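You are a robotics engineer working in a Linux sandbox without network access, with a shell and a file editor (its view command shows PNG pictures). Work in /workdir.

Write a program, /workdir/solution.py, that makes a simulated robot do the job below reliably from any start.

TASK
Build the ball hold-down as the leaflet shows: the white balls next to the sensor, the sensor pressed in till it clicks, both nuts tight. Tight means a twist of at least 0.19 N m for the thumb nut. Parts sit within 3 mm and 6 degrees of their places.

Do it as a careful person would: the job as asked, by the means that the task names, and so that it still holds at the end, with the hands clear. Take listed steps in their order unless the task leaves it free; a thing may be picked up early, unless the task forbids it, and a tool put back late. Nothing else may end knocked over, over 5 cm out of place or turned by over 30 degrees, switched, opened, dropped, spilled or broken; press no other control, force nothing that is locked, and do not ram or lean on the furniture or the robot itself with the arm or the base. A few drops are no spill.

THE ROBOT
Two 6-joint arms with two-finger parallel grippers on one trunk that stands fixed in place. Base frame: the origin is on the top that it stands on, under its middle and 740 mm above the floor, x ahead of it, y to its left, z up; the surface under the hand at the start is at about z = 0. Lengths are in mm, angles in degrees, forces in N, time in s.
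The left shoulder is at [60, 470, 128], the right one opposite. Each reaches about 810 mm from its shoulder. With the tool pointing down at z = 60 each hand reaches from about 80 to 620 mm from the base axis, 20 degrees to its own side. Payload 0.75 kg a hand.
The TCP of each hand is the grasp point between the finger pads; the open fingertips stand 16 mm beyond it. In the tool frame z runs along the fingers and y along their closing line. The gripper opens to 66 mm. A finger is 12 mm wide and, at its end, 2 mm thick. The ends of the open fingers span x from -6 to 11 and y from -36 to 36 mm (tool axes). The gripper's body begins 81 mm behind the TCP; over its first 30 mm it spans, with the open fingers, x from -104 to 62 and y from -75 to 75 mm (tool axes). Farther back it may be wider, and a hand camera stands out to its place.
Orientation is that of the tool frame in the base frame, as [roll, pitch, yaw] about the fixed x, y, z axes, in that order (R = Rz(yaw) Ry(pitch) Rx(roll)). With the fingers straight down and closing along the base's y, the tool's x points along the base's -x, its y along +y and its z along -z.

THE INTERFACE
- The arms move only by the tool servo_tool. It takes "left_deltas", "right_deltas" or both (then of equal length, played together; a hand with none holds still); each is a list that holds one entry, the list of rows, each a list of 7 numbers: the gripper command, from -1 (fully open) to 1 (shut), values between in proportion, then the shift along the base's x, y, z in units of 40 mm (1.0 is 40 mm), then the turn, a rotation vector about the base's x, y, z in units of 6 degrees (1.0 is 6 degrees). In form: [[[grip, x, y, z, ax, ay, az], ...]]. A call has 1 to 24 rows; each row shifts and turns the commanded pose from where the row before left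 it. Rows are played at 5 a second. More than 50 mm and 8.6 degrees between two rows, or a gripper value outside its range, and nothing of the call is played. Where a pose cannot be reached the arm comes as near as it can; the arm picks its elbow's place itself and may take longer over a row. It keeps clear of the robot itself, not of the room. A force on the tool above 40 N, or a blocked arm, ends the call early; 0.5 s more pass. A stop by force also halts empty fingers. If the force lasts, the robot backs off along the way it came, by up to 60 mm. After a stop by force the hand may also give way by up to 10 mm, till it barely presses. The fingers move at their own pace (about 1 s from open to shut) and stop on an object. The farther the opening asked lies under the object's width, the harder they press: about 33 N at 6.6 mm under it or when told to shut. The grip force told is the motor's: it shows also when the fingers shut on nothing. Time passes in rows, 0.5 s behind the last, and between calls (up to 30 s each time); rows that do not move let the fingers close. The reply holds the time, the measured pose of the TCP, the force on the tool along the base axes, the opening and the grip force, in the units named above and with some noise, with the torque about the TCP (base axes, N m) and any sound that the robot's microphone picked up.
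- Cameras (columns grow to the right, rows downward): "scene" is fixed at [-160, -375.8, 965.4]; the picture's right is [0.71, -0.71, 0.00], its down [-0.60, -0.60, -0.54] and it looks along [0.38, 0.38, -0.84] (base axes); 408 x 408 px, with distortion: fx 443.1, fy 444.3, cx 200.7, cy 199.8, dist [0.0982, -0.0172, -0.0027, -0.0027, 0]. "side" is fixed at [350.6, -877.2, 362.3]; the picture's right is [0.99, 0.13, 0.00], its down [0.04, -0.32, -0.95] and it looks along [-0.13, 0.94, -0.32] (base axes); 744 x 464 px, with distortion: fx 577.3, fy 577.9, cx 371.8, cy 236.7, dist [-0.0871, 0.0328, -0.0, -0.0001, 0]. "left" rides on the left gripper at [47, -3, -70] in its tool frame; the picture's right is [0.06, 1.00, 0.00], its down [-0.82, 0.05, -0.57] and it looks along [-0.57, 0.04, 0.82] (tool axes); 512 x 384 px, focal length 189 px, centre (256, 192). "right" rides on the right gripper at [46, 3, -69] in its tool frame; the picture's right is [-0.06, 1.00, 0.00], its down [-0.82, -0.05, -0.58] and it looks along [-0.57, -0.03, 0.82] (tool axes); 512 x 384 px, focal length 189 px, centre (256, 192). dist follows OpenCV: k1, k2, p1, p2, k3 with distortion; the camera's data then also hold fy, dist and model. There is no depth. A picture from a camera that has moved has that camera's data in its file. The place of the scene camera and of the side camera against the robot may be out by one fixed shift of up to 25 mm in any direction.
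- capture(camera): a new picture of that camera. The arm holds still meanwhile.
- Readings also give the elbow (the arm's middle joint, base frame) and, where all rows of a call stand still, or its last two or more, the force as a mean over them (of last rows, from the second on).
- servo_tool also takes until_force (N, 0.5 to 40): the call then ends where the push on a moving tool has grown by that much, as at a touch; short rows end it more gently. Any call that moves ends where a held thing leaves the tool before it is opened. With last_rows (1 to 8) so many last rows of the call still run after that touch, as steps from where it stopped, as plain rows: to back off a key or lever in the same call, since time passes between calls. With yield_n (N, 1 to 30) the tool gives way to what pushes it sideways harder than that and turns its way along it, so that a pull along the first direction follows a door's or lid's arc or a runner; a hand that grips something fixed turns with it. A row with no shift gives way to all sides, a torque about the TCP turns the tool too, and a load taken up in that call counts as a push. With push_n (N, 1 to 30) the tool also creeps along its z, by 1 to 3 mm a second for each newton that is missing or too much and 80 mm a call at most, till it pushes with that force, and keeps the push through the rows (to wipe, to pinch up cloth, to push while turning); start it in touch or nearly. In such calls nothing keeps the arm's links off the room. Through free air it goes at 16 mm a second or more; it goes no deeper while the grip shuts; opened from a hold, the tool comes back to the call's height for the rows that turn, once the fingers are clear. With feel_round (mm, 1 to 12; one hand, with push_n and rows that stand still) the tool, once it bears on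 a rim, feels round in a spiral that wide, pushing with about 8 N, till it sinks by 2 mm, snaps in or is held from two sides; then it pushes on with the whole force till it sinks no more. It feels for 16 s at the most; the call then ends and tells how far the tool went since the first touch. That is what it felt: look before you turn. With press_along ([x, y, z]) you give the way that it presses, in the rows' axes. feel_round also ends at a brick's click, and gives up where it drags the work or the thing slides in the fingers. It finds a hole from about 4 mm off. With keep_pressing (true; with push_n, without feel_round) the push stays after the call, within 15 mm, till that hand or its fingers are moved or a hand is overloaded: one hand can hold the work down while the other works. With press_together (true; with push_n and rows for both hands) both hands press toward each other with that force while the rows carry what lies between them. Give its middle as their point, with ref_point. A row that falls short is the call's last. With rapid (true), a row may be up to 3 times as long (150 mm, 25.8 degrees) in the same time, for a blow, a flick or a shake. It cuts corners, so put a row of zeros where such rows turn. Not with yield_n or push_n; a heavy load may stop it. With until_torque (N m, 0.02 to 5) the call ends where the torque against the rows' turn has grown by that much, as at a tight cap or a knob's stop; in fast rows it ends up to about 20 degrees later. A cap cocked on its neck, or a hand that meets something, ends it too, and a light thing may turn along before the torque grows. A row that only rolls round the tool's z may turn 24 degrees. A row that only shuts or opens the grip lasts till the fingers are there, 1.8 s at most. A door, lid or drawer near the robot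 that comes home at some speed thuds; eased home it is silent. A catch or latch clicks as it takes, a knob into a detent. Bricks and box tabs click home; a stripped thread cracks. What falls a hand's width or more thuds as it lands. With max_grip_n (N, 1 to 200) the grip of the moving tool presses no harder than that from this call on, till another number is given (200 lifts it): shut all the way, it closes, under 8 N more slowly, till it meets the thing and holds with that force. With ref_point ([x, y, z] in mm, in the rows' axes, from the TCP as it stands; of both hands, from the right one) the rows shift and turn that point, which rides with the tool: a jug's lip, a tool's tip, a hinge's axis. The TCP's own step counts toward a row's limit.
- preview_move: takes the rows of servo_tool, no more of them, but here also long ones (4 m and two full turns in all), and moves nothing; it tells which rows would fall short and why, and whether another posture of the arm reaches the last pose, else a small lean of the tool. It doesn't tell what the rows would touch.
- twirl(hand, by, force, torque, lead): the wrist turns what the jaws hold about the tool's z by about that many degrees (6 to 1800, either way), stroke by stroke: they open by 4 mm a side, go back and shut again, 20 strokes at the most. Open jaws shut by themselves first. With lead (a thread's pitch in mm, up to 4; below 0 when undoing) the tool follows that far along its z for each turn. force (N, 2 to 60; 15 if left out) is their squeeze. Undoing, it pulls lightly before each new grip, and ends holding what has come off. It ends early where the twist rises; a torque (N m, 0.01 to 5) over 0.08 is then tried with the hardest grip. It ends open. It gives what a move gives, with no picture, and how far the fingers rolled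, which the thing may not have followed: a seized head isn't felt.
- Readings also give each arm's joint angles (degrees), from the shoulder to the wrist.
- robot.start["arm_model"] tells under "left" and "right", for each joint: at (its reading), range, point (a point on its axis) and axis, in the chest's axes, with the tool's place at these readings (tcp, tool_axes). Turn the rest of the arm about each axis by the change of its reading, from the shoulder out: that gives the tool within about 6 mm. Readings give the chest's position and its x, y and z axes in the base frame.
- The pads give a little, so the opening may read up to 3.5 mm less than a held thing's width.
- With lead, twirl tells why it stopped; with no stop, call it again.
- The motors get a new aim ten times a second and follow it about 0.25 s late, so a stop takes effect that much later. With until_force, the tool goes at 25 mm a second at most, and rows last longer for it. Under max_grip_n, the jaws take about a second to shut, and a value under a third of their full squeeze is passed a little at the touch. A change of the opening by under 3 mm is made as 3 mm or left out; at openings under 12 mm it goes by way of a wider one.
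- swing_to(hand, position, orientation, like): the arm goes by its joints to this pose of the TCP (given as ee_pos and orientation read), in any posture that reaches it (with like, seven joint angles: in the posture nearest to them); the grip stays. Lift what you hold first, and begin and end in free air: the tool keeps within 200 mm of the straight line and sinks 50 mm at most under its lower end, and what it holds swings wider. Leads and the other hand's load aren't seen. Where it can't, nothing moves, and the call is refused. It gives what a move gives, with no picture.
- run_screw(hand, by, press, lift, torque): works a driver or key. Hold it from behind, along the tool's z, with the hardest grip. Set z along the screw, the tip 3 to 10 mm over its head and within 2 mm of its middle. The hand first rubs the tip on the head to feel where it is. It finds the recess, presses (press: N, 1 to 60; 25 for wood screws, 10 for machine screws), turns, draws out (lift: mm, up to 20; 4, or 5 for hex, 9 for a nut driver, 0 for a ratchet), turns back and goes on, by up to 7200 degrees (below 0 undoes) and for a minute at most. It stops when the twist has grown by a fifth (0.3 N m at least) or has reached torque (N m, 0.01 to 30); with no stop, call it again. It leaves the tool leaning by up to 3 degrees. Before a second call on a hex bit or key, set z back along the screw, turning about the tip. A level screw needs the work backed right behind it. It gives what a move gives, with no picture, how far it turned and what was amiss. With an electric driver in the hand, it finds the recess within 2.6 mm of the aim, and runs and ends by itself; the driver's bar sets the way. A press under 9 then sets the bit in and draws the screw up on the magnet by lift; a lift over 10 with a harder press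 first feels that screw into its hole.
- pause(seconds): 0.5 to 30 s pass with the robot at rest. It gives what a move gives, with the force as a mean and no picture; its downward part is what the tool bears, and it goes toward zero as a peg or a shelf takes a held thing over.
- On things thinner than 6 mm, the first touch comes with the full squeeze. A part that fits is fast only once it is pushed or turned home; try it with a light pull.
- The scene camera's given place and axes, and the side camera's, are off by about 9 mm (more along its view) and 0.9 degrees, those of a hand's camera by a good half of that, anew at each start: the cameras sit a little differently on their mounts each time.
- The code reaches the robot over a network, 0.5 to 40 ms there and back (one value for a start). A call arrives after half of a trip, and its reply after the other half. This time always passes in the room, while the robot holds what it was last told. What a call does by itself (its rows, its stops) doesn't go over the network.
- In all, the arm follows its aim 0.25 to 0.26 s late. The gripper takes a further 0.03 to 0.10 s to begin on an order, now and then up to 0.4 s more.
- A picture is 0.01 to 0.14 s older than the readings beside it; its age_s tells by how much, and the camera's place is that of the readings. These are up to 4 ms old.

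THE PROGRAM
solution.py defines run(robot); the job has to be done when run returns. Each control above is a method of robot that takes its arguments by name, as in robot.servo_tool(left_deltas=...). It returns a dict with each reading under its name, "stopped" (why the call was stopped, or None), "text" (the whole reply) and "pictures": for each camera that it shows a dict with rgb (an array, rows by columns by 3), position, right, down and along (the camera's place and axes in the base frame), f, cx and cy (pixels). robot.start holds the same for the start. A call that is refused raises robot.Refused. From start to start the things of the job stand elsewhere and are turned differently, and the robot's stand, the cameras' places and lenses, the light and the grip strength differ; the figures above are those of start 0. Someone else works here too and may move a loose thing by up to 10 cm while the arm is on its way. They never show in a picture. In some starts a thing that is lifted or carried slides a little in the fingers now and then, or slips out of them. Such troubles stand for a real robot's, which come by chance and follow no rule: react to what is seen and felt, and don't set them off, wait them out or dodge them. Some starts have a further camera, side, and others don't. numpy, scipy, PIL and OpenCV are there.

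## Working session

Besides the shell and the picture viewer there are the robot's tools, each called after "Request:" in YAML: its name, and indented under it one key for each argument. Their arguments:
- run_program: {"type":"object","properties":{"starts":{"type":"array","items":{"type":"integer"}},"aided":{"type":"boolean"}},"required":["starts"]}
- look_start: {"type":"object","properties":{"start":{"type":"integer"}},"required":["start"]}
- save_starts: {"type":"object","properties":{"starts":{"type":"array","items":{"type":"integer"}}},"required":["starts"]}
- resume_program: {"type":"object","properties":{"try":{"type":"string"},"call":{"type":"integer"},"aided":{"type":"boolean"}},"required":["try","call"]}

Start 0 reads:
clock: 0.0
left_ee_pos: [339.4, 93.9, 218.8]
left_orientation: [179.0, -0.8, 179.6]
left_wrist_force: [0.6, 0.5, -0.2]
left_ft_torque: [0.02, -0.01, 0.03]
left_gripper_width: 65.9
left_gripper_force: 0.0
left_joint angles: [53.4, 23.9, 0.0, 58.4, 0.1, 99.1, 53.0]
left_elbow: [164.9, 329.0, 378.1]
right_ee_pos: [356.3, -273.4, 221.2]
right_orientation: [-179.4, -0.9, -179.8]
right_wrist_force: [-0.2, -0.2, 0.2]
right_ft_torque: [0.04, 0.01, 0.0]
right_gripper_width: 65.9
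right_gripper_force: 0.2
right_joint angles: [33.6, 0.0, 0.0, 91.4, 0.0, 89.7, 33.3]
right_elbow: [109.9, -437.0, 428.0]
chest position: [-0.1, -0.1, 127.9]
chest axes: [[1.0, 0.0, 0.0], [0.0, 1.0, 0.0], [0.0, 0.0, 1.0]]
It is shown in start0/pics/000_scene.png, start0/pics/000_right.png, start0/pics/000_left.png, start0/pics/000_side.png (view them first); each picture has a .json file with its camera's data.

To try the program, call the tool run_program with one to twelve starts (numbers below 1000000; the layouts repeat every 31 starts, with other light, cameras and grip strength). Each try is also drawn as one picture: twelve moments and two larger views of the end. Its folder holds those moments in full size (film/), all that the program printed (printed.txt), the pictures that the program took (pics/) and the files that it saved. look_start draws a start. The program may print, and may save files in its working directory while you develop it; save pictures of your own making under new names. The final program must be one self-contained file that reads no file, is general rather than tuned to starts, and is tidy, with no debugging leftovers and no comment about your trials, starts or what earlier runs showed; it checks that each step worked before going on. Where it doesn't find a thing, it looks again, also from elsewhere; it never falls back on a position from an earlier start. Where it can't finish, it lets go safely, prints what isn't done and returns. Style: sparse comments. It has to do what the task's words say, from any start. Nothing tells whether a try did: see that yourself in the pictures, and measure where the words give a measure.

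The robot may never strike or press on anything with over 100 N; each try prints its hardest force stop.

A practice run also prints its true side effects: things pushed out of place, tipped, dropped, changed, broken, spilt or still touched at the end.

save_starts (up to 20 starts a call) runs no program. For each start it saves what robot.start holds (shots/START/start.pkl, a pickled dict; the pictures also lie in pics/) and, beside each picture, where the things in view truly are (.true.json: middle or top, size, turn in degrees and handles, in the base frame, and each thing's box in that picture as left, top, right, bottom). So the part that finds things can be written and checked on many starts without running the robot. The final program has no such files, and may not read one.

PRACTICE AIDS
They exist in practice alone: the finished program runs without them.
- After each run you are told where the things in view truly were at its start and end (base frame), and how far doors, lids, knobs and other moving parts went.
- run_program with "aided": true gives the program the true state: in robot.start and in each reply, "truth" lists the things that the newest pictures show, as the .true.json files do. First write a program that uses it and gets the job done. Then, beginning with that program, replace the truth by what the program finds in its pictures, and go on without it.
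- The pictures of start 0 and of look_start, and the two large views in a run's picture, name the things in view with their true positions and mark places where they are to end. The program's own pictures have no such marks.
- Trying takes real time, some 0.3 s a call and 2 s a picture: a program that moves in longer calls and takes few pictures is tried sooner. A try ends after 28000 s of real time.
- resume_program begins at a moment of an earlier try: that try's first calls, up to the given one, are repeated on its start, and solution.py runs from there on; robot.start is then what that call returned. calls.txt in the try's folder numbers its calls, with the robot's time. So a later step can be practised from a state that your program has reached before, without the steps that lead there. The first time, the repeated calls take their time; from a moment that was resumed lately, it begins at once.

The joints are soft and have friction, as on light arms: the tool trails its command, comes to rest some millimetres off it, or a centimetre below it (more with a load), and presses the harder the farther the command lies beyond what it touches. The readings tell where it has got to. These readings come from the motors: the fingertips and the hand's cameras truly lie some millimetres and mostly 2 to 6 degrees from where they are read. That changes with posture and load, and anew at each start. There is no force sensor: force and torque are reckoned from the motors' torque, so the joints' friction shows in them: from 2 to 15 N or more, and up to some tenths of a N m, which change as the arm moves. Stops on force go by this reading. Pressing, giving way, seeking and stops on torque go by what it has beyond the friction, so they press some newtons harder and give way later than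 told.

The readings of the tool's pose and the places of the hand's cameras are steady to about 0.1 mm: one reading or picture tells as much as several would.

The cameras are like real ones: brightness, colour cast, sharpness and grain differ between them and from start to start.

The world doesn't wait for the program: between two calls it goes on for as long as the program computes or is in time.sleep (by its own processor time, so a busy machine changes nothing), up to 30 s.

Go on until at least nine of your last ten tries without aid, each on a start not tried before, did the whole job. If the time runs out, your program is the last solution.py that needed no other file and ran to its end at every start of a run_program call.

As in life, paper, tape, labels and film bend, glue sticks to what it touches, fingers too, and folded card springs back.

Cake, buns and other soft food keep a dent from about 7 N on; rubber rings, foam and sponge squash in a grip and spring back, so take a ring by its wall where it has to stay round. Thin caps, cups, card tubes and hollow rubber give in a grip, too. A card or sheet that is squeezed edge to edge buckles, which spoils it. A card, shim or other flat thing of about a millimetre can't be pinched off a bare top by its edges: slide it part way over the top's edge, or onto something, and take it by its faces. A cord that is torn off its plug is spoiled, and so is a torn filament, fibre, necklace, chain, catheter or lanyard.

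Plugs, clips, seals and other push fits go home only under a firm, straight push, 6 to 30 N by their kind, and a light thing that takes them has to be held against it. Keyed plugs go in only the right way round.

```bash
cd /workdir; ls -laR . | head -50; for f in start0/pics/*.json; do echo $f; cat $f; echo; done; nproc; free -g; python3 -V
```

```text
.:
total 16
drwxr-xr-x  4 agent agent 4096 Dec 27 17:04 .
drwxr-xr-x 22 root  root  4096 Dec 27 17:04 ..
drwxr-xr-x  2 agent agent 4096 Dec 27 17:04 pics
drwxr-xr-x  3 agent agent 4096 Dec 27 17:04 start0

./pics:
total 8
drwxr-xr-x 2 agent agent 4096 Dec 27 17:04 .
drwxr-xr-x 4 agent agent 4096 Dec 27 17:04 ..

./start0:
total 12
drwxr-xr-x 3 agent agent 4096 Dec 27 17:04 .
drwxr-xr-x 4 agent agent 4096 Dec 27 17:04 ..
drwxr-xr-x 2 agent agent 4096 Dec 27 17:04 pics

./start0/pics:
total 1288
drwxr-xr-x 2 agent agent   4096 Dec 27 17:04 .
drwxr-xr-x 3 agent agent   4096 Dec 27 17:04 ..
-rw-r--r-- 1 agent agent    192 Jan  1  1970 000_left.json
-rw-r--r-- 1 agent agent 277538 Jan  1  1970 000_left.png
-rw-r--r-- 1 agent agent    197 Jan  1  1970 000_right.json
-rw-r--r-- 1 agent agent 235978 Jan  1  1970 000_right.png
-rw-r--r-- 1 agent agent    277 Jan  1  1970 000_scene.json
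-rw-r--r-- 1 agent agent 251642 Jan  1  1970 000_scene.png
-rw-r--r-- 1 agent agent    270 Jan  1  1970 000_side.json
-rw-r--r-- 1 agent agent 520663 Jan  1  1970 000_side.png
start0/pics/000_left.json
{"position": [292.2, 89.5, 289.0], "right": [-0.0533, 0.9984, 0.019], "down": [0.8245, 0.0332, 0.5649], "along": [0.5633, 0.0457, -0.8249], "f": 189.1, "cx": 256.0, "cy": 192.0, "age_s": 0.04}
start0/pics/000_right.json
{"position": [311.5, -270.4, 290.4], "right": [0.0557, 0.9984, -0.0117], "down": [0.8253, -0.0395, 0.5633], "along": [0.5619, -0.041, -0.8261], "f": 189.1, "cx": 256.0, "cy": 192.0, "age_s": 0.023}
start0/pics/000_scene.json
{"position": [-160.0, -375.8, 965.4], "right": [0.7069, -0.7073, 0.0], "down": [-0.5974, -0.5971, -0.5353], "along": [0.3786, 0.3784, -0.8447], "f": 443.1, "cx": 200.7, "cy": 199.8, "fy": 444.3, "dist": [0.0982, -0.0172, -0.0027, -0.0027, 0], "model": "radial", "age_s": 0.014}
start0/pics/000_side.json
{"position": [350.6, -877.2, 362.3], "right": [0.991, 0.1337, 0.0], "down": [0.0425, -0.3152, -0.9481], "along": [-0.1268, 0.9396, -0.3181], "f": 577.3, "cx": 371.8, "cy": 236.7, "fy": 577.9, "dist": [-0.0871, 0.0328, -0.0, -0.0001, 0], "model": "radial", "age_s": 0.03}
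2
               total        used        free      shared  buff/cache   available
Mem:               3           0           3           0           0           3
Swap:              0           0           0
Python 3.13.15
```

View /workdir/start0/pics/000_scene.png

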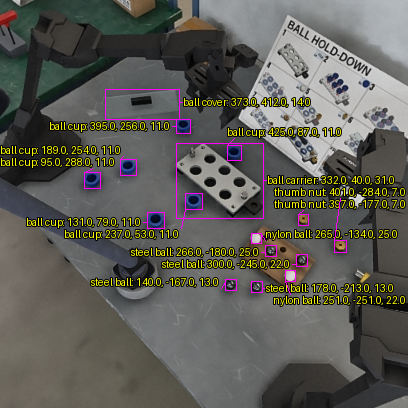

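View /workdir/start0/pics/000_right.png

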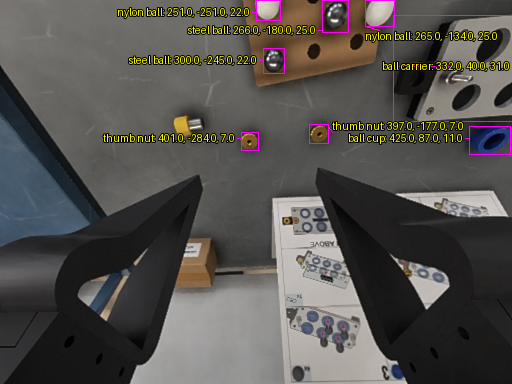

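View /workdir/start0/pics/000_left.png

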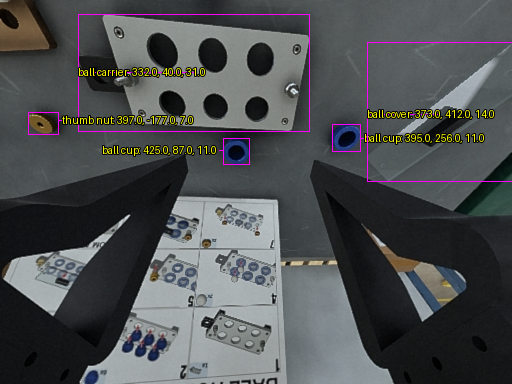

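View /workdir/start0/pics/000_side.png

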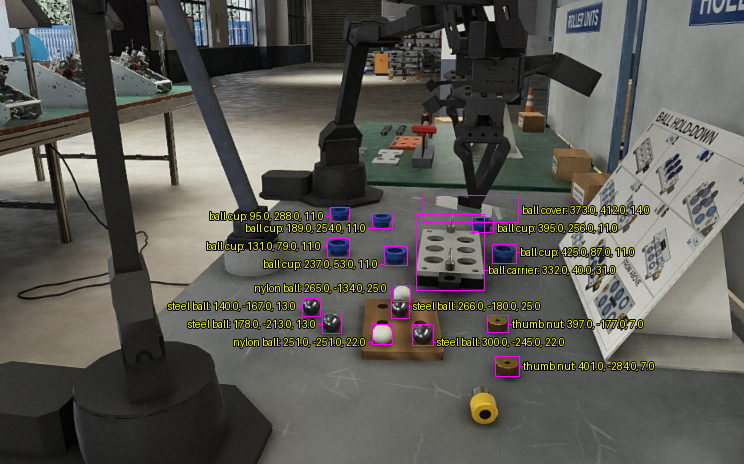

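Request:
save_starts:
  starts: [0,1,2,3,4,5,6,7,8,9,10,11,12,13,14,15,16,17,18,19]

```text
shots/0: start.pkl, pics/000_scene.true.json, pics/000_right.true.json, pics/000_left.true.json, pics/000_side.true.json
shots/1: start.pkl, pics/000_scene.true.json, pics/000_right.true.json, pics/000_left.true.json, pics/000_side.true.json
shots/2: start.pkl, pics/000_scene.true.json, pics/000_right.true.json, pics/000_left.true.json, pics/000_side.true.json
shots/3: start.pkl, pics/000_scene.true.json, pics/000_right.true.json, pics/000_left.true.json, pics/000_side.true.json
shots/4: start.pkl, pics/000_scene.true.json, pics/000_right.true.json, pics/000_left.true.json, pics/000_side.true.json
shots/5: start.pkl, pics/000_scene.true.json, pics/000_right.true.json, pics/000_left.true.json, pics/000_side.true.json
shots/6: start.pkl, pics/000_scene.true.json, pics/000_right.true.json, pics/000_left.true.json, pics/000_side.true.json
shots/7: start.pkl, pics/000_scene.true.json, pics/000_right.true.json, pics/000_left.true.json, pics/000_side.true.json
shots/8: start.pkl, pics/000_scene.true.json, pics/000_right.true.json, pics/000_left.true.json, pics/000_side.true.json
shots/9: start.pkl, pics/000_scene.true.json, pics/000_right.true.json, pics/000_left.true.json, pics/000_side.true.json
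shots/10: start.pkl, pics/000_scene.true.json, pics/000_right.true.json, pics/000_left.true.json, pics/000_side.true.json
shots/11: start.pkl, pics/000_scene.true.json, pics/000_right.true.json, pics/000_left.true.json, pics/000_side.true.json
shots/12: start.pkl, pics/000_scene.true.json, pics/000_right.true.json, pics/000_left.true.json, pics/000_side.true.json
shots/13: start.pkl, pics/000_scene.true.json, pics/000_right.true.json, pics/000_left.true.json, pics/000_side.true.json
shots/14: start.pkl, pics/000_scene.true.json, pics/000_right.true.json, pics/000_left.true.json, pics/000_side.true.json
shots/15: start.pkl, pics/000_scene.true.json, pics/000_right.true.json, pics/000_left.true.json, pics/000_side.true.json
shots/16: start.pkl, pics/000_scene.true.json, pics/000_right.true.json, pics/000_left.true.json, pics/000_side.true.json
shots/17: start.pkl, pics/000_scene.true.json, pics/000_right.true.json, pics/000_left.true.json, pics/000_side.true.json
shots/18: start.pkl, pics/000_scene.true.json, pics/000_right.true.json, pics/000_left.true.json, pics/000_side.true.json
shots/19: start.pkl, pics/000_scene.true.json, pics/000_right.true.json, pics/000_left.true.json, pics/000_side.true.json
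```

```bash
cd /workdir; ls -R shots/0; cat shots/0/pics/000_scene.true.json; echo; python3 -c "
import pickle
d=pickle.load(open('shots/0/start.pkl','rb'))
for k,v in d.items():
    if k=='pictures':
        for c,p in v.items():
            print(c,{a:(b.shape if a=='rgb' else b) for a,b in p.items()})
    else: print(k,':',v)
"
```

```text
shots/0:
pics
start.pkl

shots/0/pics:
000_left.json
000_left.png
000_left.true.json
000_right.json
000_right.png
000_right.true.json
000_scene.json
000_scene.png
000_scene.true.json
000_side.json
000_side.png
000_side.true.json
{"time_s": 0.0, "things": [{"name": "ball carrier", "centre": [332.0, 40.0, 31.0], "size": [251.0, 106.0, 61.0], "yaw": -90.0, "tilt": 0, "foot_top_z": [0.0, 61.0], "box": [176, 143, 263, 218]}, {"name": "ball cup", "centre": [237.0, 53.0, 11.0], "size": [40.0, 40.0, 22.0], "yaw": -2.0, "tilt": 0, "foot_top_z": [0.0, 22.0], "box": [185, 193, 202, 209]}, {"name": "ball cup", "centre": [425.0, 87.0, 11.0], "size": [40.0, 40.0, 22.0], "yaw": -97.0, "tilt": 0, "foot_top_z": [0.0, 22.0], "box": [227, 145, 241, 160]}, {"name": "ball cup", "centre": [131.0, 79.0, 11.0], "size": [40.0, 40.0, 22.0], "yaw": -92.0, "tilt": 0, "foot_top_z": [0.0, 22.0], "box": [147, 212, 164, 228]}, {"name": "ball cup", "centre": [95.0, 288.0, 11.0], "size": [40.0, 40.0, 22.0], "yaw": -65.0, "tilt": 0, "foot_top_z": [0.0, 22.0], "box": [84, 172, 100, 188]}, {"name": "ball cup", "centre": [395.0, 256.0, 11.0], "size": [40.0, 40.0, 22.0], "yaw": 5.0, "tilt": 0, "foot_top_z": [0.0, 22.0], "box": [176, 119, 190, 133]}, {"name": "ball cup", "centre": [189.0, 254.0, 11.0], "size": [40.0, 40.0, 22.0], "yaw": -124.0, "tilt": 0, "foot_top_z": [0.0, 22.0], "box": [120, 159, 136, 175]}, {"name": "steel ball", "centre": [266.0, -180.0, 25.0], "size":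 [25.0, 25.0, 25.0], "yaw": -56.0, "tilt": 0, "foot_top_z": [12.0, 37.0], "box": [265, 245, 276, 256]}, {"name": "steel ball", "centre": [140.0, -167.0, 13.0], "size": [25.0, 25.0, 25.0], "yaw": -153.0, "tilt": 0, "foot_top_z": [0.0, 25.0], "box": [225, 279, 236, 290]}, {"name": "steel ball", "centre": [300.0, -245.0, 22.0], "size": [25.0, 25.0, 25.0], "yaw": -84.0, "tilt": 0, "foot_top_z": [9.0, 34.0], "box": [296, 254, 307, 266]}, {"name": "steel ball", "centre": [178.0, -213.0, 13.0], "size": [25.0, 25.0, 25.0], "yaw": 92.0, "tilt": 0, "foot_top_z": [0.0, 25.0], "box": [251, 281, 262, 292]}, {"name": "nylon ball", "centre": [265.0, -134.0, 25.0], "size": [25.0, 25.0, 25.0], "yaw": -29.0, "tilt": 0, "foot_top_z": [12.0, 37.0], "box": [251, 233, 261, 243]}, {"name": "nylon ball", "centre": [251.0, -251.0, 22.0], "size": [25.0, 25.0, 25.0], "yaw": -84.0, "tilt": 0, "foot_top_z": [9.0, 34.0], "box": [285, 270, 295, 281]}, {"name": "ball cover", "centre": [373.0, 412.0, 14.0], "size": [212.0, 84.0, 27.0], "yaw": -35.0, "tilt": 0, "foot_top_z": [0.0, 27.0], "box": [105, 89, 179, 119]}, {"name": "thumb nut", "centre": [397.0, -177.0, 7.0], "size": [26.0, 26.0, 14.0], "yaw": -144.0, "tilt": 0, "foot_top_z": [0.0, 14.0], "box": [298, 214, 308, 225]}, {"name": "thumb nut", "centre": [401.0, -284.0, 7.0], "size": [26.0, 26.0, 14.0], "yaw": 128.0, "tilt": 0, "foot_top_z": [0.0, 14.0], "box": [334, 240, 346, 252]}]}
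stopped : None
text : clock: 0.0
left_ee_pos: [339.4, 93.9, 218.8]
left_orientation: [179.0, -0.8, 179.6]
left_wrist_force: [0.6, 0.5, -0.2]
left_ft_torque: [0.02, -0.01, 0.03]
left_gripper_width: 65.9
left_gripper_force: 0.0
left_joint angles: [53.4, 23.9, 0.0, 58.4, 0.1, 99.1, 53.0]
left_elbow: [164.9, 329.0, 378.1]
right_ee_pos: [356.3, -273.4, 221.2]
right_orientation: [-179.4, -0.9, -179.8]
right_wrist_force: [-0.2, -0.2, 0.2]
right_ft_torque: [0.04, 0.01, 0.0]
right_gripper_width: 65.9
right_gripper_force: 0.2
right_joint angles: [33.6, 0.0, 0.0, 91.4, 0.0, 89.7, 33.3]
right_elbow: [109.9, -437.0, 428.0]
chest position: [-0.1, -0.1, 127.9]
chest axes: [[1.0, 0.0, 0.0], [0.0, 1.0, 0.0], [0.0, 0.0, 1.0]]
clock : 0.0
left_ee_pos : [339.4, 93.9, 218.8]
left_orientation : [179.0, -0.8, 179.6]
left_wrist_force : [0.6, 0.5, -0.2]
left_ft_torque : [0.02, -0.01, 0.03]
left_gripper_width : 65.9
left_gripper_force : 0.0
left_joint angles : [53.4, 23.9, 0.0, 58.4, 0.1, 99.1, 53.0]
left_elbow : [164.9, 329.0, 378.1]
right_ee_pos : [356.3, -273.4, 221.2]
right_orientation : [-179.4, -0.9, -179.8]
right_wrist_force : [-0.2, -0.2, 0.2]
right_ft_torque : [0.04, 0.01, 0.0]
right_gripper_width : 65.9
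right_gripper_force : 0.2
right_joint angles : [33.6, 0.0, 0.0, 91.4, 0.0, 89.7, 33.3]
right_elbow : [109.9, -437.0, 428.0]
chest position : [-0.1, -0.1, 127.9]
chest axes : [[1.0, 0.0, 0.0], [0.0, 1.0, 0.0], [0.0, 0.0, 1.0]]
scene {'position': array([-160. , -375.8,  965.4]), 'right': array([ 0.7069, -0.7073,  0.    ]), 'down': array([-0.5974, -0.5971, -0.5353]), 'along': array([ 0.3786,  0.3784, -0.8447]), 'f': 443.1, 'cx': 200.7, 'cy': 199.8, 'fy': 444.3, 'dist': array([ 0.0982, -0.0172, -0.0027, -0.0027,  0.    ]), 'model': 'radial', 'age_s': 0.014, 'rgb': (408, 408, 3)}
right {'position': array([ 311.5, -270.4,  290.4]), 'right': array([ 0.0557,  0.9984, -0.0117]), 'down': array([ 0.8253, -0.0395,  0.5633]), 'along': array([ 0.5619, -0.041 , -0.8261]), 'f': 189.1, 'cx': 256.0, 'cy': 192.0, 'age_s': 0.023, 'rgb': (384, 512, 3)}
left {'position': array([292.2,  89.5, 289. ]), 'right': array([-0.0533,  0.9984,  0.019 ]), 'down': array([0.8245, 0.0332, 0.5649]), 'along': array([ 0.5633,  0.0457, -0.8249]), 'f': 189.1, 'cx': 256.0, 'cy': 192.0, 'age_s': 0.04, 'rgb': (384, 512, 3)}
side {'position': array([ 350.6, -877.2,  362.3]), 'right': array([0.991 , 0.1337, 0.    ]), 'down': array([ 0.0425, -0.3152, -0.9481]), 'along': array([-0.1268,  0.9396, -0.3181]), 'f': 577.3, 'cx': 371.8, 'cy': 236.7, 'fy': 577.9, 'dist': array([-0.0871,  0.0328, -0.    , -0.0001,  0.    ]), 'model': 'radial', 'age_s': 0.03, 'rgb': (464, 744, 3)}
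arm_model : {'left': {'at': [53.38, 23.86, 0.0, 58.44, 0.07, 99.05, 52.96], 'range': [[-175.0, 175.0], [-104.0, 70.0], [0.0, 0.0], [2.0, 178.0], [-175.0, 175.0], [-105.0, 126.0], [-175.0, 175.0]], 'point': [[60.0, 470.0, -48.0], [60.0, 470.0, 0.0], [60.0, 470.0, 0.0], [164.9, 328.9, 250.3], [283.1, 169.8, 277.1], [342.2, 90.3, 290.5], [340.6, 92.2, 185.8]], 'axis': [[0.0, 0.0, -1.0], [0.8026, 0.5965, 0.0], [0.0, 0.0, 0.0], [0.8026, 0.5965, 0.0], [-0.5911, 0.7954, -0.134], [0.8027, 0.5963, -0.0013], [0.0151, -0.0182, 0.9997]], 'slides': [False, False, False, False, False, False, False], 'tcp': [339.3, 93.9, 90.8], 'tool_axes': [[-0.9999, 0.0067, 0.0145], [0.0069, 0.9998, 0.0181], [-0.0143, 0.0182, -0.9997]]}, 'right': {'at': [33.6, 0.01, 0.0, 91.38, 0.0, 89.74, 33.33], 'range': [[-175.0, 175.0], [-104.0, 70.0], [0.0, 0.0], [2.0, 178.0], [-175.0, 175.0], [-105.0, 126.0], [-175.0, 175.0]], 'point': [[60.0, -470.0, -48.0], [60.0, -470.0, 0.0], [60.0, -470.0, 0.0], [109.7, -437.0, 300.0], [276.2, -326.4, 295.2], [359.5, -271.1, 292.7], [357.7, -272.2, 188.0]], 'axis': [[0.0, 0.0, 1.0], [-0.5533, 0.833, 0.0], [0.0, 0.0, 0.0], [-0.5533, 0.833, 0.0], [0.8327, 0.5532, -0.0243], [-0.5533, 0.833, -0.0001], [-0.0164, -0.011, -0.9998]], 'slides': [False, False, False, False, False, False, False], 'tcp': [356.3, -273.3, 93.0], 'tool_axes': [[-0.9999, -0.0037, 0.0157], [-0.0039, 0.9999, -0.0109], [-0.0156, -0.011, -0.9998]]}}
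```

Request:
save_starts:
  starts: [20,21,22,23,24,25,26,27,28,29,30]

```text
shots/20: start.pkl, pics/000_scene.true.json, pics/000_right.true.json, pics/000_left.true.json, pics/000_side.true.json
shots/21: start.pkl, pics/000_scene.true.json, pics/000_right.true.json, pics/000_left.true.json, pics/000_side.true.json
shots/22: start.pkl, pics/000_scene.true.json, pics/000_right.true.json, pics/000_left.true.json, pics/000_side.true.json
shots/23: start.pkl, pics/000_scene.true.json, pics/000_right.true.json, pics/000_left.true.json, pics/000_side.true.json
shots/24: start.pkl, pics/000_scene.true.json, pics/000_right.true.json, pics/000_left.true.json, pics/000_side.true.json
shots/25: start.pkl, pics/000_scene.true.json, pics/000_right.true.json, pics/000_left.true.json, pics/000_side.true.json
shots/26: start.pkl, pics/000_scene.true.json, pics/000_right.true.json, pics/000_left.true.json, pics/000_side.true.json
shots/27: start.pkl, pics/000_scene.true.json, pics/000_right.true.json, pics/000_left.true.json, pics/000_side.true.json
shots/28: start.pkl, pics/000_scene.true.json, pics/000_right.true.json, pics/000_left.true.json, pics/000_side.true.json
shots/29: start.pkl, pics/000_scene.true.json, pics/000_right.true.json, pics/000_left.true.json, pics/000_side.true.json
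shots/30: start.pkl, pics/000_scene.true.json, pics/000_right.true.json, pics/000_left.true.json, pics/000_side.true.json
```

```bash
cd /workdir; mkdir -p v tools; cat > tools/common.py <<'EOF'
import pickle, json, numpy as np, cv2, glob, os
def start(n): return pickle.load(open(f'/workdir/shots/{n}/start.pkl','rb'))
def truth(n):
    out={}
    for f in sorted(glob.glob(f'/workdir/shots/{n}/pics/*.true.json')):
        for t in json.load(open(f))['things']:
            out[(t['name'],tuple(t['centre']))]=t
    return list(out.values())
def save(name,rgb,s=1,interp=cv2.INTER_CUBIC):
    if s!=1: rgb=cv2.resize(rgb,None,fx=s,fy=s,interpolation=interp)
    cv2.imwrite('/workdir/v/'+name,cv2.cvtColor(np.ascontiguousarray(rgb),cv2.COLOR_RGB2BGR))
def grid(ims,n):
    h=max(i.shape[0] for i in ims); w=max(i.shape[1] for i in ims)
    rows=(len(ims)+n-1)//n
    G=np.zeros((rows*h,n*w,3),np.uint8)
    for k,i in enumerate(ims):
        if i.ndim==2: i=np.dstack([i]*3)
        G[k//n*h:k//n*h+i.shape[0],k%n*w:k%n*w+i.shape[1]]=i
    return G
EOF
python3 -c "
import sys; sys.path.insert(0,'tools')
from common import *
for n in range(31):
    d=start(n); T=truth(n)
    print(n,list(d['pictures']),d['left_ee_pos'],d['right_ee_pos'])
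    names={}
    for t in T: names.setdefault(t['name'],[]).append(t)
    for k,v in names.items():
        print('    ',k,[tuple(int(x) for x in t['centre'])+((int(t['yaw']),) if 'ball c' in k and 'cup' not in k or 'sens' in k else ()) for t in v], v[0]['size'] if n<3 or 'carrier' in k else '')
for b in range(3):
    ims=[]
    for n in range(b*12,min(31,b*12+12)):
        im=start(n)['pictures']['scene']['rgb'].copy(); cv2.putText(im,str(n),(5,25),0,0.8,(255,255,0),2); ims.append(im)
    save(f'scenes{b}.png',grid(ims,4))
"
```

```text
0 ['scene', 'right', 'left', 'side'] [339.4, 93.9, 218.8] [356.3, -273.4, 221.2]
     ball carrier [(332, 40, 31, -90)] [251.0, 106.0, 61.0]
     ball cup [(237, 53, 11), (425, 87, 11), (131, 79, 11), (95, 288, 11), (395, 256, 11), (189, 254, 11)] [40.0, 40.0, 22.0]
     steel ball [(266, -180, 25), (140, -167, 13), (300, -245, 22), (178, -213, 13)] [25.0, 25.0, 25.0]
     nylon ball [(265, -134, 25), (251, -251, 22)] [25.0, 25.0, 25.0]
     ball cover [(373, 412, 14, -35)] [212.0, 84.0, 27.0]
     thumb nut [(397, -177, 7), (401, -284, 7)] [26.0, 26.0, 14.0]
1 ['scene', 'right', 'left', 'side'] [287.6, 13.9, 218.2] [340.7, -241.4, 221.3]
     ball carrier [(265, 32, 31, -92)] [251.0, 106.0, 61.0]
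     ball cup [(-45, 203, 11), (376, 97, 11), (120, 43, 11), (23, 155, 11), (-19, 307, 11), (385, 175, 11)] [40.0, 40.0, 22.0]
     steel ball [(278, -214, 22), (83, -34, 13), (263, -347, 13), (139, -137, 13)] [25.0, 25.0, 25.0]
     nylon ball [(279, -164, 22), (86, -300, 13)] [25.0, 25.0, 25.0]
     ball cover [(445, 404, 14, 68)] [212.0, 84.0, 27.0]
     thumb nut [(375, -76, 7), (365, -153, 7)] [26.0, 26.0, 14.0]
2 ['scene', 'right', 'left', 'side'] [342.7, 81.3, 219.3] [280.8, -214.9, 299.7]
     ball carrier [(275, 21, 31, 90)] [251.0, 106.0, 61.0]
     ball cup [(110, 206, 11), (328, 275, 11), (135, 338, 11), (267, 351, 11), (174, 211, 11), (323, 194, 11)] [40.0, 40.0, 22.0]
     steel ball [(290, -270, 22), (395, -145, 13), (290, -320, 22), (176, -167, 13)] [25.0, 25.0, 25.0]
     nylon ball [(404, -83, 13), (191, -399, 13)] [25.0, 25.0, 25.0]
     ball cover [(488, 257, 14, -36)] [212.0, 84.0, 27.0]
     thumb nut [(419, -231, 7), (367, -223, 7)] [26.0, 26.0, 14.0]
3 ['scene', 'right', 'left', 'side'] [343.8, 77.1, 219.4] [318.6, -148.8, 221.0]
     ball carrier [(334, 28, 31, -85)] [251.0, 106.0, 61.0]
     ball cup [(497, 269, 11), (212, 9, 11), (196, 366, 11), (181, 81, 11), (226, 264, 11), (288, 352, 11)] 
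     steel ball [(295, -260, 25), (183, -111, 13), (283, -440, 13), (241, -273, 22)] 
     nylon ball [(290, -221, 22), (149, -309, 13)] 
     ball cover [(382, 290, 14, -89)] 
     thumb nut [(377, -200, 7), (412, -308, 7)] 
4 ['scene', 'right', 'left', 'side'] [345.3, 68.7, 218.6] [330.9, -254.1, 221.2]
     ball carrier [(310, -5, 31, -90)] [251.0, 106.0, 61.0]
     ball cup [(110, 75, 11), (405, -31, 11), (211, 46, 11), (140, 289, 11), (169, 368, 11), (274, 468, 11)] 
     steel ball [(267, -265, 25), (253, -185, 13), (276, -353, 25), (242, -314, 22)] 
     nylon ball [(417, -88, 13), (141, -287, 13)] 
     ball cover [(464, 362, 14, -89)] 
     thumb nut [(404, -173, 7), (399, -246, 7)] 
5 ['scene', 'right', 'left', 'side'] [342.0, 87.3, 220.1] [312.7, -278.9, 331.7]
     ball carrier [(323, -19, 31, 22)] [251.0, 106.0, 61.0]
     ball cup [(230, 301, 11), (106, 137, 11), (96, 248, 11), (328, 167, 11), (188, 429, 11), (178, 223, 11)] 
     steel ball [(290, -270, 22), (84, -164, 13), (290, -320, 22), (248, -276, 25)] 
     nylon ball [(245, -147, 13), (120, -302, 13)] 
     ball cover [(461, 341, 14, 90)] 
     thumb nut [(451, -202, 7), (385, -199, 7)] 
6 ['scene', 'right', 'left', 'side'] [345.5, 71.3, 219.4] [275.8, -222.7, 328.1]
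     ball carrier [(325, -3, 31, -1)] [251.0, 106.0, 61.0]
     ball cup [(225, 317, 11), (169, 203, 11), (288, 123, 11), (127, 51, 11), (52, 199, 11), (349, 268, 11)] 
     steel ball [(294, -297, 22), (216, -102, 13), (292, -347, 22), (244, -295, 22)] 
     nylon ball [(160, -143, 13), (87, -287, 13)] 
     ball cover [(506, 381, 14, 121)] 
     thumb nut [(421, -219, 7), (483, -267, 7)] 
7 ['scene', 'right', 'left', 'side'] [350.4, 36.9, 218.3] [385.6, -329.5, 252.8]
     ball carrier [(284, 57, 31, -86)] [251.0, 106.0, 61.0]
     ball cup [(414, -53, 11), (259, 255, 11), (215, -117, 11), (119, 114, 11), (103, 206, 11), (92, 328, 11)] 
     steel ball [(303, -272, 25), (178, -207, 13), (224, -432, 13), (152, -267, 13)] 
     nylon ball [(290, -220, 22), (102, -240, 13)] 
     ball cover [(495, 360, 14, 131)] 
     thumb nut [(420, -136, 7), (380, -236, 7)] 
8 ['scene', 'right', 'left', 'side'] [350.3, 37.8, 218.2] [314.2, -276.8, 336.5]
     ball carrier [(264, 39, 31, -85)] [251.0, 106.0, 61.0]
     ball cup [(197, 216, 11), (370, 54, 11), (14, 149, 11), (404, 175, 11), (164, 352, 11), (152, 141, 11)] 
     steel ball [(286, -253, 13), (172, -85, 13), (245, -341, 13), (92, -133, 13)] 
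     nylon ball [(322, -131, 13), (141, -304, 13)] 
     ball cover [(483, 350, 14, 164)] 
     thumb nut [(375, -55, 7), (387, -161, 7)] 
9 ['scene', 'right', 'left', 'side'] [286.6, 16.2, 218.3] [365.1, -294.9, 272.7]
     ball carrier [(292, 57, 31, -94)] [251.0, 106.0, 61.0]
     ball cup [(425, 56, 11), (212, 375, 11), (109, 78, 11), (166, -52, 11), (309, 257, 11), (427, 211, 11)] 
     steel ball [(168, -280, 22), (144, -227, 25), (385, -388, 13), (121, -261, 22)] 
     nylon ball [(387, -172, 13), (103, -308, 22)] 
     ball cover [(409, 410, 14, -14)] 
     thumb nut [(449, -65, 7), (369, -333, 7)] 
10 ['scene', 'right', 'left', 'side'] [319.1, 152.0, 243.6] [322.8, -140.6, 219.4]
     ball carrier [(280, 19, 31, -96)] [251.0, 106.0, 61.0]
     ball cup [(412, 22, 11), (166, 150, 11), (197, 388, 11), (63, 179, 11), (188, 222, 11), (215, 471, 11)] 
     steel ball [(451, -207, 13), (157, -67, 13), (303, -299, 25), (151, -153, 13)] 
     nylon ball [(385, -63, 13), (198, -381, 13)] 
     ball cover [(336, 280, 14, -71)] 
     thumb nut [(438, -161, 7), (434, -259, 7)] 
11 ['scene', 'right', 'left', 'side'] [352.2, 32.5, 216.1] [296.2, -295.9, 339.5]
     ball carrier [(251, 16, 31, -93)] [251.0, 106.0, 61.0]
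     ball cup [(73, 198, 11), (367, -93, 11), (117, 11, 11), (185, 486, 11), (401, 89, 11), (323, 211, 11)] 
     steel ball [(133, -165, 22), (65, -108, 25), (261, -323, 13), (83, -162, 22)] 
     nylon ball [(277, -150, 13), (200, -271, 13)] 
     ball cover [(437, 368, 14, -86)] 
     thumb nut [(406, -212, 7), (311, -321, 7)] 
12 ['scene', 'right', 'left', 'side'] [287.3, -1.4, 218.5] [282.8, -213.2, 282.8]
     ball carrier [(386, 15, 31, 105)] [251.0, 106.0, 61.0]
     ball cup [(106, 341, 11), (242, 216, 11), (141, 1, 11), (213, 305, 11), (272, 415, 11), (218, 134, 11)] 
     steel ball [(367, -185, 13), (241, -40, 13), (278, -343, 25), (219, -280, 22)] 
     nylon ball [(256, -108, 13), (226, -329, 22)] 
     ball cover [(419, 333, 14, -91)] 
     thumb nut [(348, -249, 7), (444, -168, 7)] 
13 ['scene', 'right', 'left', 'side'] [318.2, 152.8, 219.4] [301.1, -184.7, 251.0]
     ball carrier [(260, 45, 31, -90)] [251.0, 106.0, 61.0]
     ball cup [(124, 37, 11), (261, 264, 11), (369, 176, 11), (69, 152, 11), (145, 241, 11), (258, 348, 11)] 
     steel ball [(209, -196, 25), (99, -104, 13), (205, -265, 25), (50, -175, 13)] 
     nylon ball [(152, -65, 13), (117, -216, 13)] 
     ball cover [(392, 418, 14, -65)] 
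     thumb nut [(401, 17, 7), (320, -259, 7)] 
14 ['scene', 'right', 'left', 'side'] [331.9, 120.9, 220.2] [314.8, -157.6, 221.3]
     ball carrier [(286, 24, 31, -152)] [251.0, 106.0, 61.0]
     ball cup [(137, 287, 11), (240, 195, 11), (77, 157, 11), (477, 235, 11), (46, 307, 11), (300, 477, 11)] 
     steel ball [(253, -207, 25), (205, -145, 22), (328, -245, 13), (188, -193, 22)] 
     nylon ball [(355, -195, 13), (189, -249, 25)] 
     ball cover [(362, 274, 14, -77)] 
     thumb nut [(397, -144, 7), (464, -178, 7)] 
15 ['scene', 'right', 'left', 'side'] [346.2, 65.9, 219.2] [348.0, -230.0, 221.7]
     ball carrier [(267, -10, 31, -176)] [251.0, 106.0, 61.0]
     ball cup [(172, 314, 11), (261, 224, 11), (394, 172, 11), (114, 148, 11), (20, 282, 11), (370, 268, 11)] 
     steel ball [(265, -264, 25), (356, -108, 13), (310, -412, 13), (99, -195, 13)] 
     nylon ball [(355, -170, 13)] 
     ball cover [(466, 408, 14, 140)] 
     thumb nut [(457, -248, 7), (403, -205, 7)] 
     card sensor [(376, -388, 13, 126)] 
16 ['scene', 'right', 'left', 'side'] [333.2, 116.4, 251.6] [325.4, -136.9, 271.1]
     ball carrier [(347, 48, 31, -93)] [251.0, 106.0, 61.0]
     ball cup [(243, 479, 11), (157, 194, 11), (175, 389, 11), (237, 174, 11), (588, 270, 11), (242, 386, 11)] 
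     steel ball [(312, -221, 22), (163, -104, 13), (333, -291, 25), (262, -225, 22)] 
     nylon ball [(211, -117, 13), (222, -377, 13)] 
     ball cover [(348, 338, 14, -88)] 
     thumb nut [(424, -162, 7), (394, -250, 7)] 
17 ['scene', 'right', 'left', 'side'] [341.9, 86.3, 218.9] [315.8, -156.6, 220.2]
     ball carrier [(283, 16, 31, -86)] [251.0, 106.0, 61.0]
     ball cup [(211, 246, 11), (132, -38, 11), (321, 198, 11), (226, 355, 11), (145, 64, 11), (91, 336, 11)] 
     steel ball [(290, -270, 22), (240, -220, 22), (384, -255, 13), (176, -155, 13)] 
     nylon ball [(290, -171, 13), (334, -395, 13)] 
     ball cover [(498, 271, 14, 71)] 
     thumb nut [(364, -163, 7), (450, -239, 7)] 
18 ['scene', 'right', 'left', 'side'] [351.1, 33.7, 217.9] [312.5, -278.8, 329.1]
     ball carrier [(318, -19, 31, -88)] [251.0, 106.0, 61.0]
     ball cup [(228, 215, 11), (296, 184, 11), (159, 169, 11), (168, 300, 11), (541, 250, 11), (158, -48, 11)] 
     steel ball [(290, -270, 22), (164, -118, 13), (290, -320, 22), (74, -198, 13)] 
     nylon ball [(276, -143, 13), (234, -312, 25)] 
     ball cover [(395, 290, 14, -90)] 
     thumb nut [(409, -77, 7), (508, -293, 7)] 
19 ['scene', 'right', 'left', 'side'] [347.4, 59.2, 219.2] [297.9, -190.3, 282.3]
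     ball carrier [(265, 16, 31, -173)] [251.0, 106.0, 61.0]
     ball cup [(195, 356, 11), (218, 171, 11), (59, 226, 11), (289, 207, 11), (119, 163, 11), (368, 153, 11)] 
     steel ball [(240, -220, 22), (95, -37, 13), (224, -290, 25), (78, -107, 13)] 
     nylon ball [(230, -110, 13), (88, -265, 13)] 
     ball cover [(365, 387, 14, 81)] 
     thumb nut [(285, -92, 7), (352, -189, 7)] 
20 ['scene', 'right', 'left', 'side'] [349.9, 43.0, 218.9] [367.7, -274.3, 245.7]
     ball carrier [(185, -89, 31, -179)] [251.0, 106.0, 61.0]
     ball cup [(228, 244, 11), (384, -22, 11), (385, 66, 11), (96, 145, 11), (176, 91, 11), (260, 391, 11)] 
     steel ball [(290, -270, 22), (184, -176, 13), (376, -364, 13), (139, -232, 13)] 
     nylon ball [(290, -220, 22), (71, -227, 13)] 
     ball cover [(378, 269, 14, 88)] 
     thumb nut [(449, -62, 7), (413, -126, 7)] 
21 ['scene', 'right', 'left', 'side'] [349.2, 47.3, 218.7] [353.6, -221.8, 221.7]
     ball carrier [(337, -8, 31, 52)] [251.0, 106.0, 61.0]
     ball cup [(117, 9, 11), (420, 173, 11), (120, 202, 11), (118, 319, 11), (255, 391, 11), (263, 285, 11)] 
     steel ball [(183, -256, 22), (118, -227, 22), (297, -354, 13), (136, -274, 22)] 
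     nylon ball [(177, -215, 25), (268, -302, 13)] 
     ball cover [(562, 315, 14, -3)] 
     thumb nut [(332, -177, 7), (350, -281, 7)] 
22 ['scene', 'right', 'left', 'side'] [283.1, 57.8, 260.6] [293.9, -197.4, 269.2]
     ball carrier [(295, 10, 31, -174)] [251.0, 106.0, 61.0]
     ball cup [(176, -179, 11), (416, -137, 11), (291, 390, 11), (467, 236, 11), (165, 253, 11), (30, 87, 11)] 
     steel ball [(239, -170, 13), (142, -313, 25), (243, -366, 22), (209, -340, 25)] 
     nylon ball [(276, -124, 13), (200, -391, 22)] 
     ball cover [(338, 231, 14, -98)] 
     thumb nut [(323, -235, 7), (390, -257, 7)] 
23 ['scene', 'right', 'left', 'side'] [350.4, 36.4, 219.3] [349.6, -291.1, 283.1]
     ball carrier [(298, 10, 31, -82)] [251.0, 106.0, 61.0]
     ball cup [(435, -77, 11), (282, 307, 11), (309, 209, 11), (116, 59, 11), (162, 138, 11), (163, 343, 11)] 
     steel ball [(336, -304, 13), (174, -83, 13), (285, -337, 25), (153, -253, 13)] 
     nylon ball [(271, -162, 13), (135, -364, 13)] 
     ball cover [(481, 298, 14, 175)] 
     thumb nut [(400, -181, 7), (448, -305, 7)] 
24 ['scene', 'right', 'left', 'side'] [342.9, 79.8, 219.7] [299.6, -188.6, 300.4]
     ball carrier [(275, 123, 31, 19)] [251.0, 106.0, 61.0]
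     ball cup [(200, 265, 11), (262, 305, 11), (134, -19, 11), (206, 419, 11), (84, 242, 11), (83, 337, 11)] 
     steel ball [(205, -214, 22), (191, -44, 13), (225, -264, 25), (155, -214, 22)] 
     nylon ball [(221, -171, 25), (294, -309, 13)] 
     ball cover [(378, 443, 14, 71)] 
     thumb nut [(315, -237, 7), (364, -117, 7)] 
25 ['scene', 'right', 'left', 'side'] [362.0, 209.3, 221.1] [325.1, -134.7, 221.3]
     ball carrier [(250, 152, 31, -174)] [251.0, 106.0, 61.0]
     ball cup [(154, 279, 11), (84, -34, 11), (542, 242, 11), (161, 0, 11), (240, 507, 11), (182, 365, 11)] 
     steel ball [(171, -191, 25), (238, -48, 13), (223, -356, 13), (81, -216, 13)] 
     nylon ball [(316, -55, 13), (127, -293, 13)] 
     ball cover [(345, 340, 14, -90)] 
     thumb nut [(301, -138, 7), (404, -223, 7)] 
26 ['scene', 'right', 'left', 'side'] [347.9, 53.7, 219.6] [400.3, -350.2, 258.4]
     ball carrier [(329, -53, 31, -19)] [251.0, 106.0, 61.0]
     ball cup [(154, 95, 11), (344, 87, 11), (269, 113, 11), (371, 175, 11), (169, 386, 11), (251, 370, 11)] 
     steel ball [(290, -270, 22), (100, -126, 13), (410, -431, 13), (221, -302, 25)] 
     nylon ball [(394, -249, 13), (169, -347, 13)] 
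     ball cover [(383, 385, 14, -91)] 
     thumb nut [(408, -192, 7), (416, -264, 7)] 
27 ['scene', 'right', 'left', 'side'] [335.8, 108.2, 220.1] [319.0, -152.0, 279.2]
     ball carrier [(310, 68, 31, 83)] [251.0, 106.0, 61.0]
     ball cup [(232, 345, 11), (175, 77, 11), (340, 261, 11), (93, 100, 11), (451, 197, 11), (171, 237, 11)] 
     steel ball [(413, -165, 13), (90, -116, 13), (160, -234, 13), (235, -233, 25)] 
     nylon ball [(366, -112, 13), (214, -357, 13)] 
     ball cover [(369, 485, 14, 43)] 
     thumb nut [(229, -98, 7), (435, -104, 7)] 
28 ['scene', 'right', 'left', 'side'] [312.9, 164.2, 251.8] [319.9, -147.0, 220.8]
     ball carrier [(297, 49, 31, -120)] [251.0, 106.0, 61.0]
     ball cup [(356, 405, 11), (101, 140, 11), (190, 383, 11), (274, 314, 11), (200, 241, 11), (127, 215, 11)] 
     steel ball [(231, -189, 22), (136, 51, 13), (232, -239, 22), (22, -182, 13)] 
     nylon ball [(255, -128, 25), (173, -213, 25)] 
     ball cover [(466, 381, 14, 106)] 
     thumb nut [(321, -161, 7), (310, -218, 7)] 
29 ['scene', 'right', 'left', 'side'] [350.7, 37.2, 218.2] [372.5, -258.1, 220.3]
     ball carrier [(298, 12, 31, -69)] [251.0, 106.0, 61.0]
     ball cup [(94, 75, 11), (117, -96, 11), (236, 200, 11), (212, 424, 11), (540, 135, 11), (447, 110, 11)] 
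     steel ball [(290, -270, 22), (178, -158, 13), (296, -334, 25), (126, -256, 13)] 
     nylon ball [(422, -111, 13), (174, -232, 13)] 
     ball cover [(390, 271, 14, -87)] 
     thumb nut [(394, -208, 7), (433, -334, 7)] 
30 ['scene', 'right', 'left', 'side'] [338.4, 98.7, 219.6] [364.2, -202.6, 221.1]
     ball carrier [(293, 60, 31, 108)] [251.0, 106.0, 61.0]
     ball cup [(476, 282, 11), (121, -74, 11), (250, 308, 11), (439, 132, 11), (160, 72, 11), (235, 405, 11)] 
     steel ball [(283, -298, 25), (216, -199, 25), (266, -344, 25), (42, -192, 13)] 
     nylon ball [(263, -166, 13), (188, -407, 13)] 
     ball cover [(395, 437, 14, -11)] 
     thumb nut [(441, -209, 7), (345, -156, 7)] 
```

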